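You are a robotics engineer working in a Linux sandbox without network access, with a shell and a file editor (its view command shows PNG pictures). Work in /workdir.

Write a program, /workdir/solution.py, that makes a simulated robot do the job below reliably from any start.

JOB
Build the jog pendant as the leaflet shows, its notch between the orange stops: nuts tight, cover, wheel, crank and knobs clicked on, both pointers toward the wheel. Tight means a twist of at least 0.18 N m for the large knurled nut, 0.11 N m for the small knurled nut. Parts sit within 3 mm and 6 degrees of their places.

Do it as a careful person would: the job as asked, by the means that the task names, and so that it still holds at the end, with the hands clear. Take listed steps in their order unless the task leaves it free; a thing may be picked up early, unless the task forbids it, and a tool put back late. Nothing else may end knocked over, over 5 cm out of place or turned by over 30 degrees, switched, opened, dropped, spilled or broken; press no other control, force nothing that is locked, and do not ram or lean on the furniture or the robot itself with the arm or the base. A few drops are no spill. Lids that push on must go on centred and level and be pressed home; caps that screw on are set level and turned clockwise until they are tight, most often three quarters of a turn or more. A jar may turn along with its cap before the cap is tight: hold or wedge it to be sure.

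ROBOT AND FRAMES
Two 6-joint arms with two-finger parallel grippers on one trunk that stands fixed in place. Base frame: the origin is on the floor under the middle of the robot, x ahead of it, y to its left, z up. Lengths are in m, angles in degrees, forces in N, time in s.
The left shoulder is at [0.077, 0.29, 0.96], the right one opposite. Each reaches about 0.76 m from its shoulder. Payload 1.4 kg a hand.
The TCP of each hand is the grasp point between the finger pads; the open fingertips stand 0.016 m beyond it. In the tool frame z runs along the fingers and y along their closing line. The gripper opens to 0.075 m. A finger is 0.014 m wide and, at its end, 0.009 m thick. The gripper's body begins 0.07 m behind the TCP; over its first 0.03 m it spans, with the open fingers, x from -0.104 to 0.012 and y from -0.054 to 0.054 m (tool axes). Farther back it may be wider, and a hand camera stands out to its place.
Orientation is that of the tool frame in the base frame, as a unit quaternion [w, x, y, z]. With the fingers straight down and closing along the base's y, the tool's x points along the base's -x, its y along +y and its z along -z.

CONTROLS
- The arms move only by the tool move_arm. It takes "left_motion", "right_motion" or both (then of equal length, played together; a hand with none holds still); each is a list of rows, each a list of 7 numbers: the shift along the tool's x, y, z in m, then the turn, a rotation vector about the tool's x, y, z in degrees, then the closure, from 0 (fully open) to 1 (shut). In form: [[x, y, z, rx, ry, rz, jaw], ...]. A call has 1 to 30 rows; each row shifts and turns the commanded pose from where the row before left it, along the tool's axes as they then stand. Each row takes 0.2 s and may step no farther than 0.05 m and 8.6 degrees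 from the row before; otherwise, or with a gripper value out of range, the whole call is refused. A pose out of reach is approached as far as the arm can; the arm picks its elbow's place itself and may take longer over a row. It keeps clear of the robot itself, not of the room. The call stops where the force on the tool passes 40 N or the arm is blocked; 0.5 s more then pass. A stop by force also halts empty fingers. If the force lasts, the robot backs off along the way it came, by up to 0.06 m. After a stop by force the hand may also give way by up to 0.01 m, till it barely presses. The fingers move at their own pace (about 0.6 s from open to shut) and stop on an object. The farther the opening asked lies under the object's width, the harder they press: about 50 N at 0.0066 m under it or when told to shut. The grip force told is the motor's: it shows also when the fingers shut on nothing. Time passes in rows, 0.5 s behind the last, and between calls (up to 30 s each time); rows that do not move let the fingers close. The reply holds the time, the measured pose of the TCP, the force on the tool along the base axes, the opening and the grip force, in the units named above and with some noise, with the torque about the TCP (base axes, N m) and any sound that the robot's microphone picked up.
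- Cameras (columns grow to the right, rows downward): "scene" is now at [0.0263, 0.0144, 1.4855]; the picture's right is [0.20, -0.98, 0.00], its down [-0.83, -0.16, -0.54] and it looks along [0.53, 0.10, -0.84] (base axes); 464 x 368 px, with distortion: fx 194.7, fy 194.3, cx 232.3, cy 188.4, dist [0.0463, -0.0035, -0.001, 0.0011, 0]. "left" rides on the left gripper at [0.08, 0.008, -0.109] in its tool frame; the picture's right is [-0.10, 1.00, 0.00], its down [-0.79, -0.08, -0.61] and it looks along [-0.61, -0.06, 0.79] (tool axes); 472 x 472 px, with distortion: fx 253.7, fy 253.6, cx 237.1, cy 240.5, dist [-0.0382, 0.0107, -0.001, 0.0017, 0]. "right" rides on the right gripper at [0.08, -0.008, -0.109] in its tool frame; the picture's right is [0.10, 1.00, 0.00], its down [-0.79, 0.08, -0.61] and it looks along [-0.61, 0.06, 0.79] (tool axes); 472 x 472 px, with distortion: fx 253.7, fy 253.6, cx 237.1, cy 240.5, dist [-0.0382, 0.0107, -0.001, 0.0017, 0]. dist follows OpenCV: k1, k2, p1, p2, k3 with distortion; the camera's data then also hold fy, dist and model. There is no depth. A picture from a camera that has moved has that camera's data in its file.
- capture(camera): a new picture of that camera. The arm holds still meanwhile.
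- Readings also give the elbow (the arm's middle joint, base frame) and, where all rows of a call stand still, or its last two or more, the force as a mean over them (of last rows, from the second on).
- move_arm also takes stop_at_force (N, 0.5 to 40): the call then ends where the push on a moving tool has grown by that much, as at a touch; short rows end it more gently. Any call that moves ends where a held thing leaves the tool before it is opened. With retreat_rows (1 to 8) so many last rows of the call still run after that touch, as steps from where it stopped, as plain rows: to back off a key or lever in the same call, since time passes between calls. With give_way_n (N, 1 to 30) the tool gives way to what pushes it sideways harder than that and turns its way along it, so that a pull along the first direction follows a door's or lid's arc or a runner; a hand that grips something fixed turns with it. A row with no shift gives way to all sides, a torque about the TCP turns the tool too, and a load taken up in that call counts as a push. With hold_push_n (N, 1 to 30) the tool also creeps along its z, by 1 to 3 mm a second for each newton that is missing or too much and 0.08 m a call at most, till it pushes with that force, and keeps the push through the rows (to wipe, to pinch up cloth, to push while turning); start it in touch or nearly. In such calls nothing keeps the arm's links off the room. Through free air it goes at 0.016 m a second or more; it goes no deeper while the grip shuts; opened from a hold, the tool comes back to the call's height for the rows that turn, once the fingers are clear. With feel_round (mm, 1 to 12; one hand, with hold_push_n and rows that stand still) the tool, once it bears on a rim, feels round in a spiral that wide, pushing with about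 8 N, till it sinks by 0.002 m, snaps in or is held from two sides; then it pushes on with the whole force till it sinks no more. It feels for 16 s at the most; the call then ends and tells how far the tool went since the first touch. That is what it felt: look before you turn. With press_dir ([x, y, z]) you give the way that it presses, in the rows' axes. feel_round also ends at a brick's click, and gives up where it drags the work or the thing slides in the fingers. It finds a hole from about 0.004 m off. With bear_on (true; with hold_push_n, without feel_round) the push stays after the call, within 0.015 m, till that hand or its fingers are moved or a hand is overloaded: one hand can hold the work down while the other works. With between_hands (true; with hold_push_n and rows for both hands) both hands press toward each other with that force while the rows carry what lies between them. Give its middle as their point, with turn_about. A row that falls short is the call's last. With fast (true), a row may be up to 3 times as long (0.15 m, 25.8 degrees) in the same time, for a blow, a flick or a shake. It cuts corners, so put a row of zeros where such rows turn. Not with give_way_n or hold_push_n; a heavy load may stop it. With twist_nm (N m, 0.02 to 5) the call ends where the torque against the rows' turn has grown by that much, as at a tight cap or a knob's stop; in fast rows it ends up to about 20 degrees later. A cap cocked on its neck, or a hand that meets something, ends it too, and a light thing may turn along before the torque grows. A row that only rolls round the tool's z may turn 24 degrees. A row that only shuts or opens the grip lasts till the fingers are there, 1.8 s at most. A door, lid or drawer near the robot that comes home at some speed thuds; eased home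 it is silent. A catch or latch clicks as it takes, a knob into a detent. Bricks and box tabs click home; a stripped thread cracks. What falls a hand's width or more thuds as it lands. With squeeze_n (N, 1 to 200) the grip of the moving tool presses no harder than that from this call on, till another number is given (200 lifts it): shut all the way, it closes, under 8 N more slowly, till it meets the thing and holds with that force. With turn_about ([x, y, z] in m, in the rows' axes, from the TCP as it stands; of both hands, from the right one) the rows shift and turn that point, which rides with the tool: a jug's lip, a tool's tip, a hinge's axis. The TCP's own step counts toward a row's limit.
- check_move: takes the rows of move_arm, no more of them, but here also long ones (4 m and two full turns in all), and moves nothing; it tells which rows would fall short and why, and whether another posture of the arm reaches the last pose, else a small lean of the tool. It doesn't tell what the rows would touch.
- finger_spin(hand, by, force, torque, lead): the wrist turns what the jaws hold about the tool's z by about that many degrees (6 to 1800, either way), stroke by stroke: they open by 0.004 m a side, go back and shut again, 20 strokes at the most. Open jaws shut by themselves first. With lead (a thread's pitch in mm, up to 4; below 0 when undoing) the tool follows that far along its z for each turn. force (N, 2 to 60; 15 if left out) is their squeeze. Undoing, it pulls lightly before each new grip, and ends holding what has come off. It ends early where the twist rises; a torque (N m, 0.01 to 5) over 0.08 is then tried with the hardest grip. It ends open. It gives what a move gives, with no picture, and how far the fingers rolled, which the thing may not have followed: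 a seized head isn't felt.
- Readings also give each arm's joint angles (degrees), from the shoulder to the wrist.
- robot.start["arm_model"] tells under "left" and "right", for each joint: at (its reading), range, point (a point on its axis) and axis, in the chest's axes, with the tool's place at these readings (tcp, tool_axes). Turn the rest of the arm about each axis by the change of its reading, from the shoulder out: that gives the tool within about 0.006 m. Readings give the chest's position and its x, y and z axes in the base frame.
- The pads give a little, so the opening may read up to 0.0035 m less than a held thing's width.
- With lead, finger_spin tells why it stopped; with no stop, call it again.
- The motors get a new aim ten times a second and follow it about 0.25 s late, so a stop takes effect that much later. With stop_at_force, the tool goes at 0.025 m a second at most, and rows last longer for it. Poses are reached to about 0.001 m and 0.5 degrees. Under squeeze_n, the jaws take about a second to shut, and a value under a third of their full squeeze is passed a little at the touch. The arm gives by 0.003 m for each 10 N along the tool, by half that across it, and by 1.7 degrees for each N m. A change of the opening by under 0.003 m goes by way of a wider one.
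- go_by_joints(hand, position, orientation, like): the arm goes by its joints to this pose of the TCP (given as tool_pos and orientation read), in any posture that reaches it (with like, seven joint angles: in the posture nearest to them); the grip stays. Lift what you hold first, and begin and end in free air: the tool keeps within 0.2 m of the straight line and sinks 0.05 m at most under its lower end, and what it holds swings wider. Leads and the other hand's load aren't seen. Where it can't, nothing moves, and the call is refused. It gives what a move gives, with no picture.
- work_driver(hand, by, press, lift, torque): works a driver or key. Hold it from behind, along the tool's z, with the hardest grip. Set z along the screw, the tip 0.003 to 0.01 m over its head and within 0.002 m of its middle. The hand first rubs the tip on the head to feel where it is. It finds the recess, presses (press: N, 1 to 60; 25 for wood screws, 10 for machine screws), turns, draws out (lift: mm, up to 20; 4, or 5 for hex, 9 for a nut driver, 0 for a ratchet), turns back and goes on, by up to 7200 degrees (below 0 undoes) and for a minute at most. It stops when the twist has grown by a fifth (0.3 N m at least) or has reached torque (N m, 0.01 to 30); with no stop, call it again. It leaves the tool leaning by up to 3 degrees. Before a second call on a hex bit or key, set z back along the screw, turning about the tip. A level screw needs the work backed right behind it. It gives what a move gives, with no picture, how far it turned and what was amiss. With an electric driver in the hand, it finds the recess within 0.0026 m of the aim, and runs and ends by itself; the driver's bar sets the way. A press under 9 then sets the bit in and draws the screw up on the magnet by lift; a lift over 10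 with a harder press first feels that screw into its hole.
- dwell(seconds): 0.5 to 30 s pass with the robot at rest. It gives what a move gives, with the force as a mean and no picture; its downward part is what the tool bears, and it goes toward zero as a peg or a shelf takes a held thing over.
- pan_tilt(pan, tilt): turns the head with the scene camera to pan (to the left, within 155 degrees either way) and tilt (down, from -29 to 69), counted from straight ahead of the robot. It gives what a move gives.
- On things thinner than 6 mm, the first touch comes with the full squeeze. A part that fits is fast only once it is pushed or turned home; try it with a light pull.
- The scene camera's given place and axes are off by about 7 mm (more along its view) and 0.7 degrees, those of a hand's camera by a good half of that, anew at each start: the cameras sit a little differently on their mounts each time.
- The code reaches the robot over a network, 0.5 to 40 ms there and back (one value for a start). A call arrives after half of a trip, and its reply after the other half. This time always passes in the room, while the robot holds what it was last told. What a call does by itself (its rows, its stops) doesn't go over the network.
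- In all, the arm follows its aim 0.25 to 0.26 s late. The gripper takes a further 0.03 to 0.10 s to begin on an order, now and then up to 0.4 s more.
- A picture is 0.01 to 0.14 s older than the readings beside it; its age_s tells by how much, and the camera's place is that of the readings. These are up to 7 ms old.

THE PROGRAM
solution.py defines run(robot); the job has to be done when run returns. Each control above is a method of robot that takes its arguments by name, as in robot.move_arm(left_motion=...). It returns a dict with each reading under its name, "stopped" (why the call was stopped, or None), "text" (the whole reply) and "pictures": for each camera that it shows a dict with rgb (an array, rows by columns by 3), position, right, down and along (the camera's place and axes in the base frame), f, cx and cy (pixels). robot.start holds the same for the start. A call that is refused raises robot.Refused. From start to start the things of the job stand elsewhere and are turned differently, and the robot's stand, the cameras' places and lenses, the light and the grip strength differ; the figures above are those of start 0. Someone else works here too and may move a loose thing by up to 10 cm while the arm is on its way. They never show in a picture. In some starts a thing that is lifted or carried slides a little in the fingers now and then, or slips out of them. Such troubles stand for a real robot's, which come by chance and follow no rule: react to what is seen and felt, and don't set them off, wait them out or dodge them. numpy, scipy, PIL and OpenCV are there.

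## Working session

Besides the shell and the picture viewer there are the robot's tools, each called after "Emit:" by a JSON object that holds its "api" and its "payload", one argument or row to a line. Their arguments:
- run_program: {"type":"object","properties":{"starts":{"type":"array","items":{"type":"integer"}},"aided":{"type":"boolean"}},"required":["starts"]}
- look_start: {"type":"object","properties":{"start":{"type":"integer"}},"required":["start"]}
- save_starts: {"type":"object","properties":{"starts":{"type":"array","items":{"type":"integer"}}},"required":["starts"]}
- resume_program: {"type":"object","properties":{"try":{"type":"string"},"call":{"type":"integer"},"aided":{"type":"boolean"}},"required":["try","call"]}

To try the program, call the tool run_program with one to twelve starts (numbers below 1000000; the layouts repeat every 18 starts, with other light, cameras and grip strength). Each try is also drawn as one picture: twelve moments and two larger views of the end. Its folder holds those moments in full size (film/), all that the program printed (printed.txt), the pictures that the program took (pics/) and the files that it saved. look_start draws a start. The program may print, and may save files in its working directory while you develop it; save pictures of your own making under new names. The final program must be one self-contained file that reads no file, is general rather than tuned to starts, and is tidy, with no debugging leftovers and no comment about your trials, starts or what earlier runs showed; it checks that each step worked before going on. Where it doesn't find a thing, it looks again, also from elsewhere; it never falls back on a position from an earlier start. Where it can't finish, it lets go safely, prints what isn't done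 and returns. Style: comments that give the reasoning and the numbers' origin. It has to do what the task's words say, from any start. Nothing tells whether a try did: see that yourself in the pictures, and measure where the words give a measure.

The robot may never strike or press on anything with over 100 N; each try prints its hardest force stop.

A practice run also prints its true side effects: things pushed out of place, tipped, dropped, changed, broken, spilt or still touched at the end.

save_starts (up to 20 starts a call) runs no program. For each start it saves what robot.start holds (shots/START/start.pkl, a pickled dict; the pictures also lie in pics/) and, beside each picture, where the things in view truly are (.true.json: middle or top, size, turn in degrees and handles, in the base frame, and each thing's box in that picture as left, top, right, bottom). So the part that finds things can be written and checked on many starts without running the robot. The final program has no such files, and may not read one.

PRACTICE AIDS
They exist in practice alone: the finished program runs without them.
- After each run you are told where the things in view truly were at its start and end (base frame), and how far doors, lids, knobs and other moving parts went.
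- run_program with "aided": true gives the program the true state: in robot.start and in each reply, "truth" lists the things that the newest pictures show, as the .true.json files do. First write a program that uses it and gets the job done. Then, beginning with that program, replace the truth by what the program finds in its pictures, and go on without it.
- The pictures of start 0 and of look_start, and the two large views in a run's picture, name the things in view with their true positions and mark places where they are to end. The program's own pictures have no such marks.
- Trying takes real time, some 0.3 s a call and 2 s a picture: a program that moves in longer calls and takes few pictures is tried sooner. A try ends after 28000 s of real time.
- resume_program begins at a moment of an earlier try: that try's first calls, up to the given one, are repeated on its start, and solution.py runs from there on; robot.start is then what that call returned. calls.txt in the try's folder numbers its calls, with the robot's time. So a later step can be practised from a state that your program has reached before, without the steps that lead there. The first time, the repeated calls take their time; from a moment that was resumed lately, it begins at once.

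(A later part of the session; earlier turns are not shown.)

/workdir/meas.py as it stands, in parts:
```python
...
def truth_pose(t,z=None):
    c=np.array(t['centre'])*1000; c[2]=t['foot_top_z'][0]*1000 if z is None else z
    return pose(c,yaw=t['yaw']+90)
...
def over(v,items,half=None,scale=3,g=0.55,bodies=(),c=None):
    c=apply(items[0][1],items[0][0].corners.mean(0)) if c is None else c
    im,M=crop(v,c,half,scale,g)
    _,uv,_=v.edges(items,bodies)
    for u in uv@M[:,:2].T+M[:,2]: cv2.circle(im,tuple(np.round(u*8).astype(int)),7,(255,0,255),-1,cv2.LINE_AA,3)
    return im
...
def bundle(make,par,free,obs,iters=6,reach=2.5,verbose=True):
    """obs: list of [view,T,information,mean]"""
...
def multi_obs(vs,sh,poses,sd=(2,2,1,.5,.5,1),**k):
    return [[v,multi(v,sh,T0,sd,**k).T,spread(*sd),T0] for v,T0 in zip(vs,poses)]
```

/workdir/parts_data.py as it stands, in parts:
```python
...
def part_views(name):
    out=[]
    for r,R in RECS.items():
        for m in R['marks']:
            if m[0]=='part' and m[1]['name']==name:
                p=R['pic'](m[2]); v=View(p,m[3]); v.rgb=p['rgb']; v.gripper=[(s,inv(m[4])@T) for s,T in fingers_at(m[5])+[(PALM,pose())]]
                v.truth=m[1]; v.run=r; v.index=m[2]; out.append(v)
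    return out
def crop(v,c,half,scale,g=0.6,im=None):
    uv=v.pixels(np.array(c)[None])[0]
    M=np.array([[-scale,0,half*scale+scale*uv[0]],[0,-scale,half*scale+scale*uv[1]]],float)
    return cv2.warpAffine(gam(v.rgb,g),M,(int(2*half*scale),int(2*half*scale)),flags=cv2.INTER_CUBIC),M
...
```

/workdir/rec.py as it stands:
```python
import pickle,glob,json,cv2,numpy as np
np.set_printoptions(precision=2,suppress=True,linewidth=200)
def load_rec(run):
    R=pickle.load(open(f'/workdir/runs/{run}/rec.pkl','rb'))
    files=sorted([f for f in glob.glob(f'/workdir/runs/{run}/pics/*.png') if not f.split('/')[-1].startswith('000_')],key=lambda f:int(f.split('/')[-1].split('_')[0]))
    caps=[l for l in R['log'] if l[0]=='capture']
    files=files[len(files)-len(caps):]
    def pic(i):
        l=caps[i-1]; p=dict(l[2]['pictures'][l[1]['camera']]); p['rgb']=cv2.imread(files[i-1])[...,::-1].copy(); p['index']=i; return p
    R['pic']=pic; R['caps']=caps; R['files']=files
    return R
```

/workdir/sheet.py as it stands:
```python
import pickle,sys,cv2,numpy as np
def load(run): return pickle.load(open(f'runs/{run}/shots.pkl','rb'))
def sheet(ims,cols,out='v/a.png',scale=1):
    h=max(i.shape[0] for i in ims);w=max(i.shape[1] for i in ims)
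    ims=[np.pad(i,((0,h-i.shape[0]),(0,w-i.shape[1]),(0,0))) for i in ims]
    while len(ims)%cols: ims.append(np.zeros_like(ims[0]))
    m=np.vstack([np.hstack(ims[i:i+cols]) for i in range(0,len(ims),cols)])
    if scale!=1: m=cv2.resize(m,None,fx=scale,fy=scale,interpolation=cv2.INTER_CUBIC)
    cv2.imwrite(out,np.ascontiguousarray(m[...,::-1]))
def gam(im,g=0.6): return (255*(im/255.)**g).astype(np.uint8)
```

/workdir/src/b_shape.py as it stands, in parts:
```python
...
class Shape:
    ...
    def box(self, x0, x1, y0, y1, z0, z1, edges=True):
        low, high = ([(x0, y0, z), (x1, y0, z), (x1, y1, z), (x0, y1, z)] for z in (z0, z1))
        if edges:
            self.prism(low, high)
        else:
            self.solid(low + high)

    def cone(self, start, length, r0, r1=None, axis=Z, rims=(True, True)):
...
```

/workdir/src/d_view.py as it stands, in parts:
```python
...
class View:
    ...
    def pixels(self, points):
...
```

View /workdir/v/a.png

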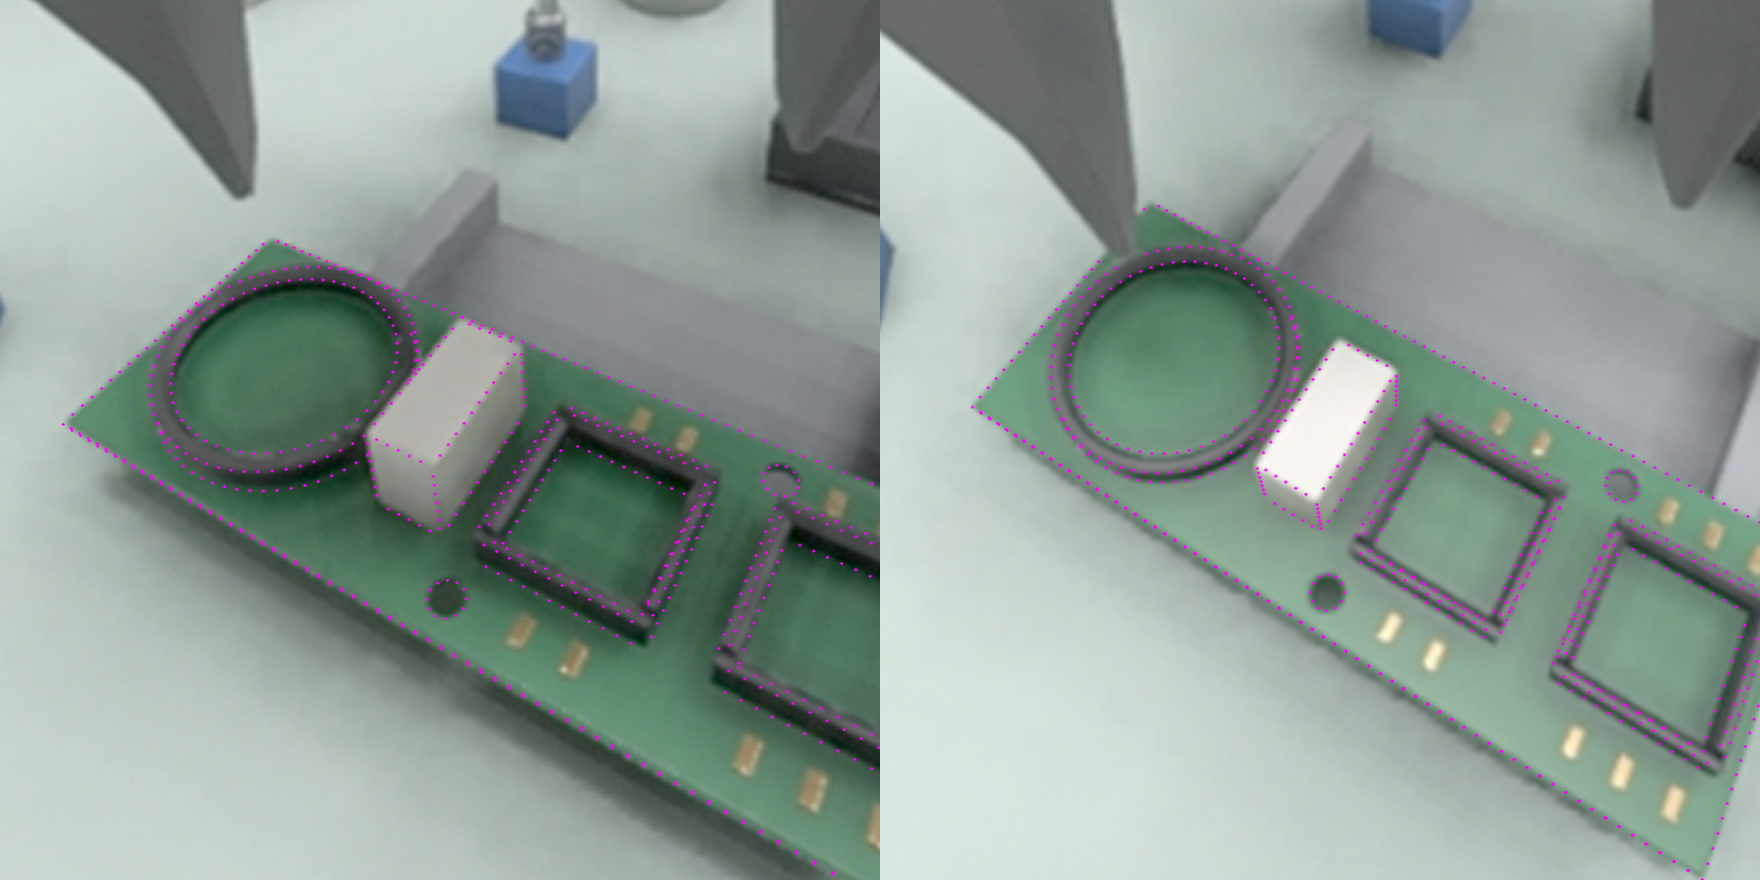

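View /workdir/v/b.png

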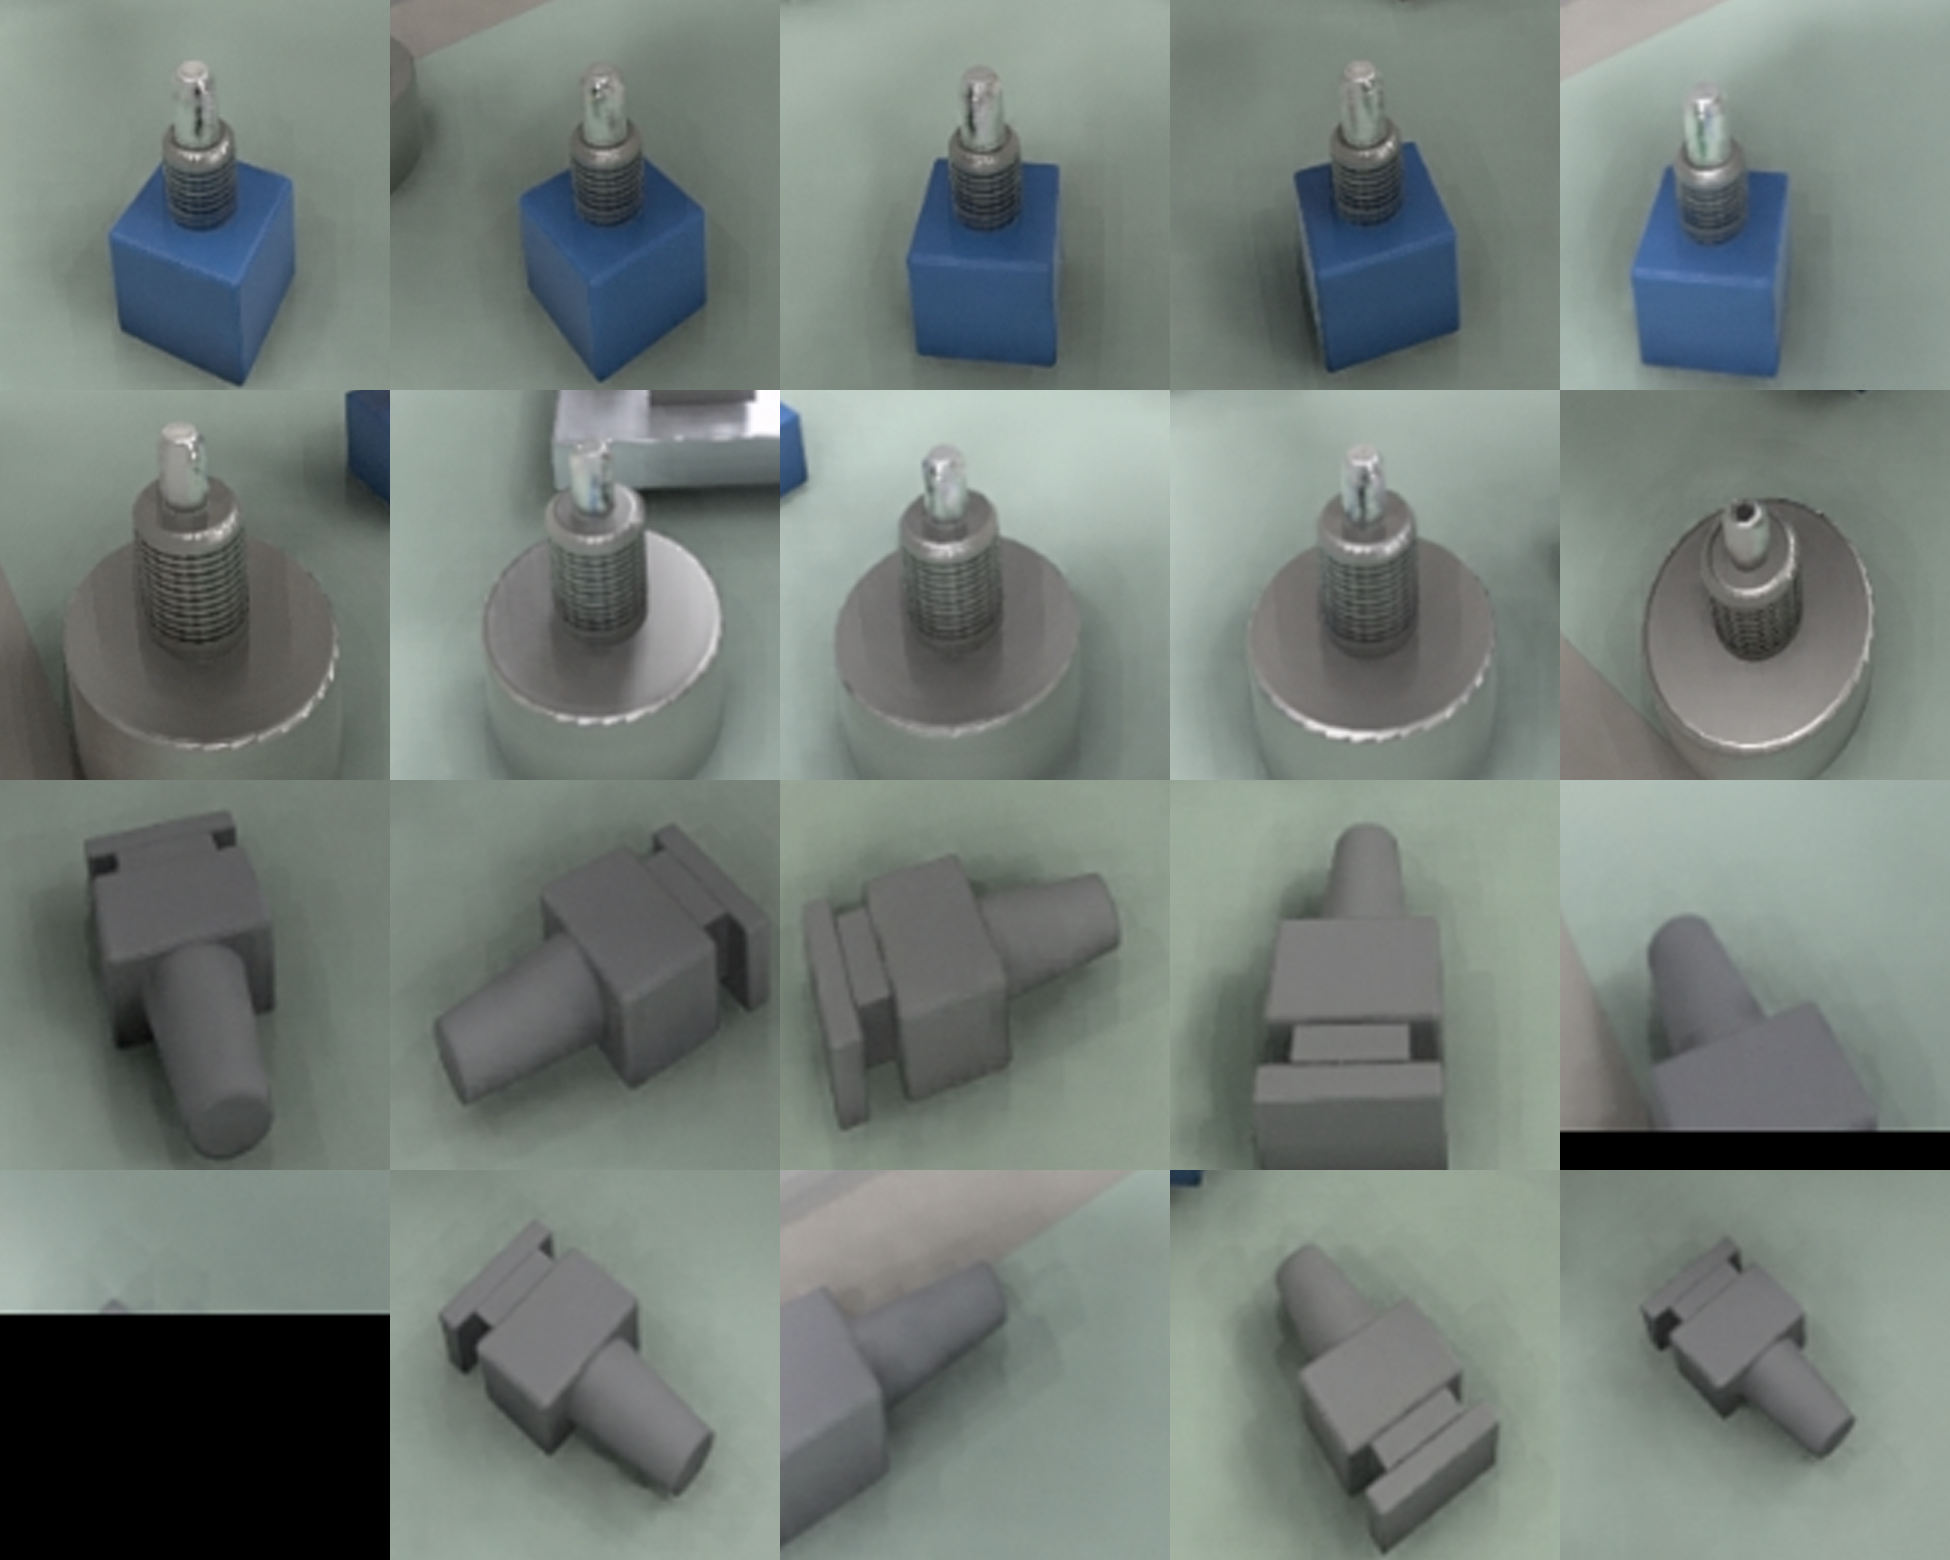

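```bash
cd /workdir
cat > m_small.py <<'EOF'
from meas import *
def near(vs):
    return [v for v in vs if (np.abs(v.pixels(np.array(v.truth['centre'])[None]*1000)[0]-236)<190).all()]
def mk_switch(p):
    s=Shape(); a=p['a']; s.box(-a,a,-a,a,p['z0'],p['h'])
    s.cone((0,0,p['h']),p['bh']-p['h'],p['br'],rims=(True,False)); s.cone((0,0,p['bh']),p['ch']-p['bh'],p['br'],p['cr'],rims=(False,True))
    s.cone((0,0,p['ch']),p['sh']-p['ch'],p['sr'],rims=(False,False)); s.cone((0,0,p['sh']),p['top']-p['sh'],p['sr'],p['tr'],rims=(False,True))
    return s
def mk_enc(p):
    s=Shape(); s.cone((0,0,p['z0']),p['h']-p['z0'],p['a'])
    s.cone((0,0,p['h']),p['bh']-p['h'],p['br'],rims=(True,False)); s.cone((0,0,p['bh']),p['ch']-p['bh'],p['br'],p['cr'],rims=(False,True))
    s.cone((0,0,p['ch']),p['sh']-p['ch'],p['sr'],rims=(False,False)); s.cone((0,0,p['sh']),p['top']-p['sh'],p['sr'],p['tr'],rims=(False,True))
    return s
def mk_gland(p):
    s=Shape()
    s.box(p['x0'],p['x1'],-p['w'],p['w'],p['z0'],p['h']); s.box(p['x1'],p['x2'],-p['nw'],p['nw'],p['nz'],p['nh']); s.box(p['x2'],p['x3'],-p['fw'],p['fw'],p['z0'],p['fh'])
    s.cone((p['x0'],0,p['cz']),p['cl'],p['r0'],p['r1'],axis=-X)
    return s
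if __name__=='__main__':
    ims=[]
    for name,mk,par,free in (('rotary switch',mk_switch,dict(a=9.9,z0=.3,h=15.5,bh=28,br=4.8,ch=29.5,cr=3.8,sh=39,sr=2.9,top=40,tr=2),'h bh br ch cr sh sr top tr'),
        ('round encoder',mk_enc,dict(a=17.5,z0=.3,h=15.5,bh=34,br=6.8,ch=35.5,cr=5.8,sh=45,sr=2.9,top=46,tr=2),'h bh br ch cr sh sr top tr'),
        ('cable gland',mk_gland,dict(x0=-1.5,x1=10.5,x2=15,x3=18,w=9.4,z0=.3,h=13.5,nw=6,nz=2,nh=12.5,fw=9.4,fh=13.5,cz=7,cl=16.5,r0=5.5,r1=3.8),'x0 x1 x2 h nw nh fw fh cz cl r0 r1')):
        vs=near(part_views(name))
        obs=multi_obs(vs,mk(par),[truth_pose(v.truth,740) for v in vs],sd=(4,4,1.5,.7,.7,2),n=8)
        for _ in range(4): par=bundle(mk,par,free.split(),obs,reach=3 if _<2 else 2)
        sh=mk(par); obs.sort(key=lambda o:np.linalg.norm(o[0].cam[:3,3]-o[1][:3,3]))
        ims+=[over(o[0],[(sh,o[1])],65 if name!='cable gland' else 50,3.6 if name!='cable gland' else 4.68,0.7) for o in obs[:4]]
    sheet(ims,4)
EOF
python3 m_small.py
```

```text
rms,w [0.41 0.65] h=17.21(0.05) bh=28.44(0.17) br=4.84(0.02) ch=30.45(0.07) cr=3.98(0.03) sh=39.30(0.28) sr=2.80(0.02) top=40.05(0.07) tr=1.56(0.02)
rms,w [0.4  0.66] h=17.32(0.05) bh=28.64(0.17) br=4.83(0.02) ch=30.21(0.07) cr=4.10(0.02) sh=39.45(0.27) sr=2.82(0.02) top=40.11(0.07) tr=1.56(0.02)
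rms,w [0.39 0.66] h=17.31(0.05) bh=28.48(0.18) br=4.84(0.02) ch=30.18(0.07) cr=4.13(0.02) sh=39.25(0.32) sr=2.86(0.02) top=40.14(0.07) tr=1.58(0.02)
rms,w [0.39 0.66] h=17.31(0.05) bh=28.47(0.18) br=4.84(0.02) ch=30.20(0.07) cr=4.14(0.02) sh=39.33(0.29) sr=2.89(0.02) top=40.15(0.07) tr=1.58(0.02)
rms,w [0.41 0.59] h=16.78(0.07) bh=33.42(0.19) br=6.99(0.02) ch=34.90(0.10) cr=5.92(0.03) sh=43.74(0.18) sr=2.92(0.03) top=44.68(0.11) tr=1.74(0.04)
rms,w [0.42 0.6 ] h=17.43(0.07) bh=33.97(0.19) br=6.96(0.02) ch=35.39(0.10) cr=5.92(0.03) sh=44.25(0.17) sr=2.92(0.03) top=45.12(0.11) tr=1.81(0.04)
rms,w [0.41 0.6 ] h=17.68(0.07) bh=34.09(0.19) br=6.97(0.02) ch=35.52(0.09) cr=5.94(0.03) sh=44.36(0.18) sr=2.93(0.03) top=45.27(0.10) tr=1.81(0.04)
rms,w [0.4  0.61] h=17.84(0.07) bh=34.10(0.19) br=7.00(0.02) ch=35.53(0.09) cr=5.97(0.03) sh=44.41(0.17) sr=2.92(0.03) top=45.31(0.10) tr=1.81(0.04)
rms,w [0.39 0.61] x0=-1.57(0.05) x1=10.22(0.04) x2=14.79(0.03) h=12.78(0.08) nw=5.78(0.05) nh=11.90(0.10) fw=9.37(0.50) fh=12.30(0.09) cz=6.57(0.09) cl=16.19(0.05) r0=5.63(0.04) r1=4.13(0.03)
rms,w [0.39 0.61] x0=-1.57(0.05) x1=10.18(0.04) x2=14.79(0.03) h=12.77(0.08) nw=5.77(0.05) nh=11.98(0.10) fw=9.37(0.50) fh=12.30(0.09) cz=6.59(0.09) cl=16.18(0.05) r0=5.66(0.04) r1=4.15(0.03)
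rms,w [0.39 0.61] x0=-1.57(0.05) x1=10.15(0.04) x2=14.78(0.03) h=12.78(0.08) nw=5.76(0.05) nh=11.88(0.10) fw=9.37(0.50) fh=12.31(0.09) cz=6.63(0.09) cl=16.23(0.05) r0=5.71(0.04) r1=4.14(0.50)
rms,w [0.39 0.61] x0=-1.58(0.05) x1=10.15(0.04) x2=14.78(0.04) h=12.79(0.08) nw=5.76(0.05) nh=11.88(0.10) fw=9.37(0.50) fh=12.31(0.09) cz=6.64(0.09) cl=16.23(0.05) r0=5.73(0.50) r1=4.14(0.50)
```

View /workdir/v/a.png

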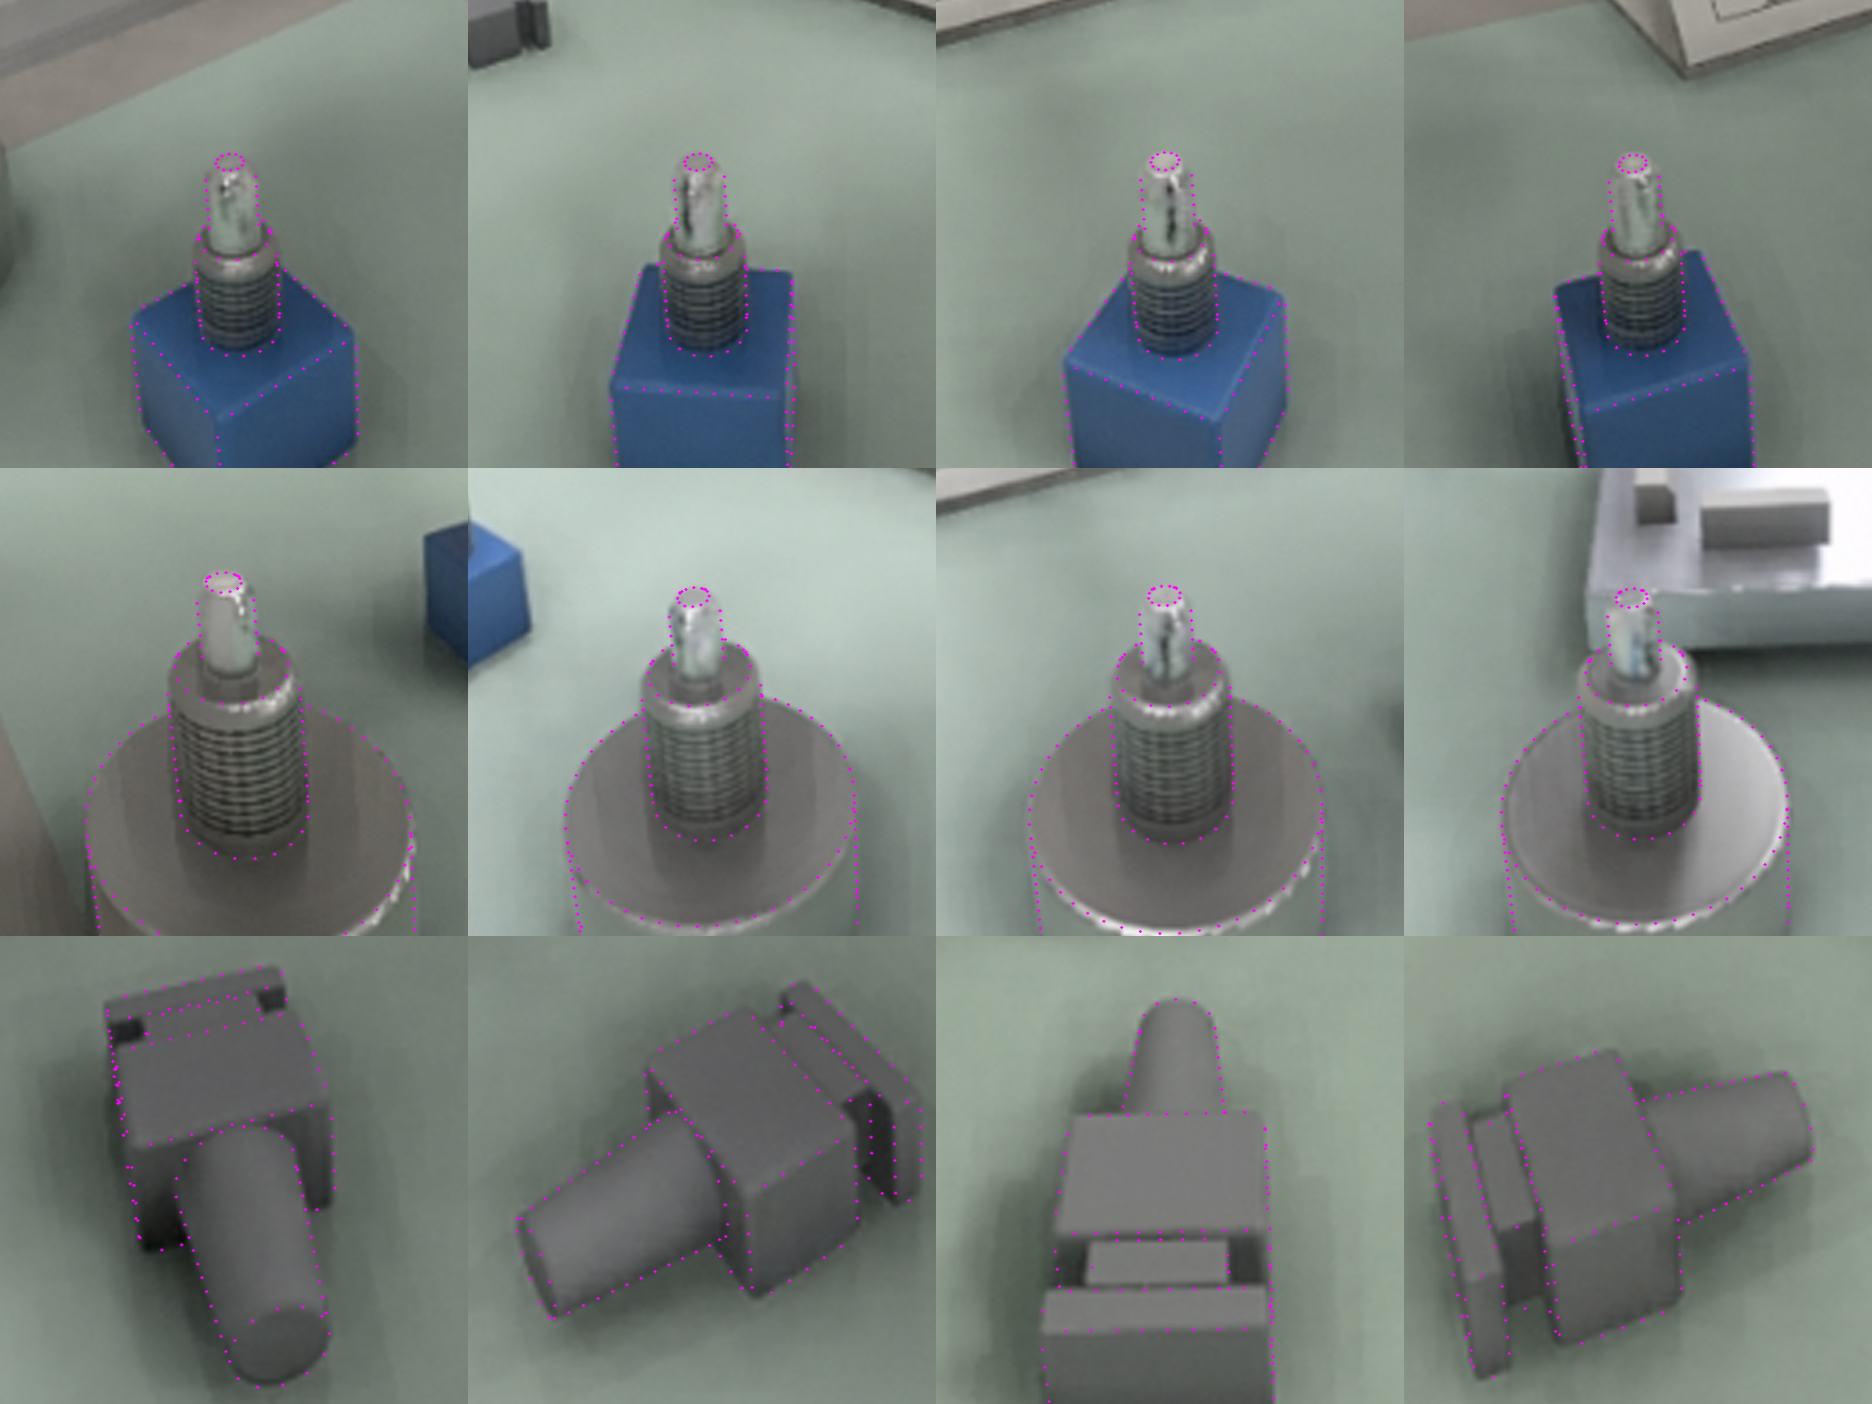

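```bash
cd /workdir
cat > t.py <<'EOF'
from meas import *
ims=[]
for n,half in (('scale ring',80),('large knurled nut',50),('small knurled nut',50),('hand wheel',80),('crank handle',50)):
    vs=part_views(n); vs=sorted(vs,key=lambda v:np.linalg.norm(v.cam[:3,3]-np.array(v.truth['centre'])*1000))
    if n=='hand wheel': vs+=part_views('selector knob')
    ims+=[crop(v,np.array(v.truth['centre'])*1000,half,190/half,0.7)[0] for v in vs[:5]]
sheet(ims,5,'v/a.png')
ims=[]
for n,half,k in (('front cover',170,6),('board rest',150,2),('ring peg',80,2),('crank block',80,2)):
    vs=part_views(n); vs=sorted(vs,key=lambda v:np.linalg.norm(v.cam[:3,3]-np.array(v.truth['centre'])*1000))
    ims+=[crop(v,np.array(v.truth['centre'])*1000,half,240/half,0.6)[0] for v in vs[:k]]
sheet(ims,4,'v/b.png')
EOF
python3 t.py
```

```text
(no output)
```

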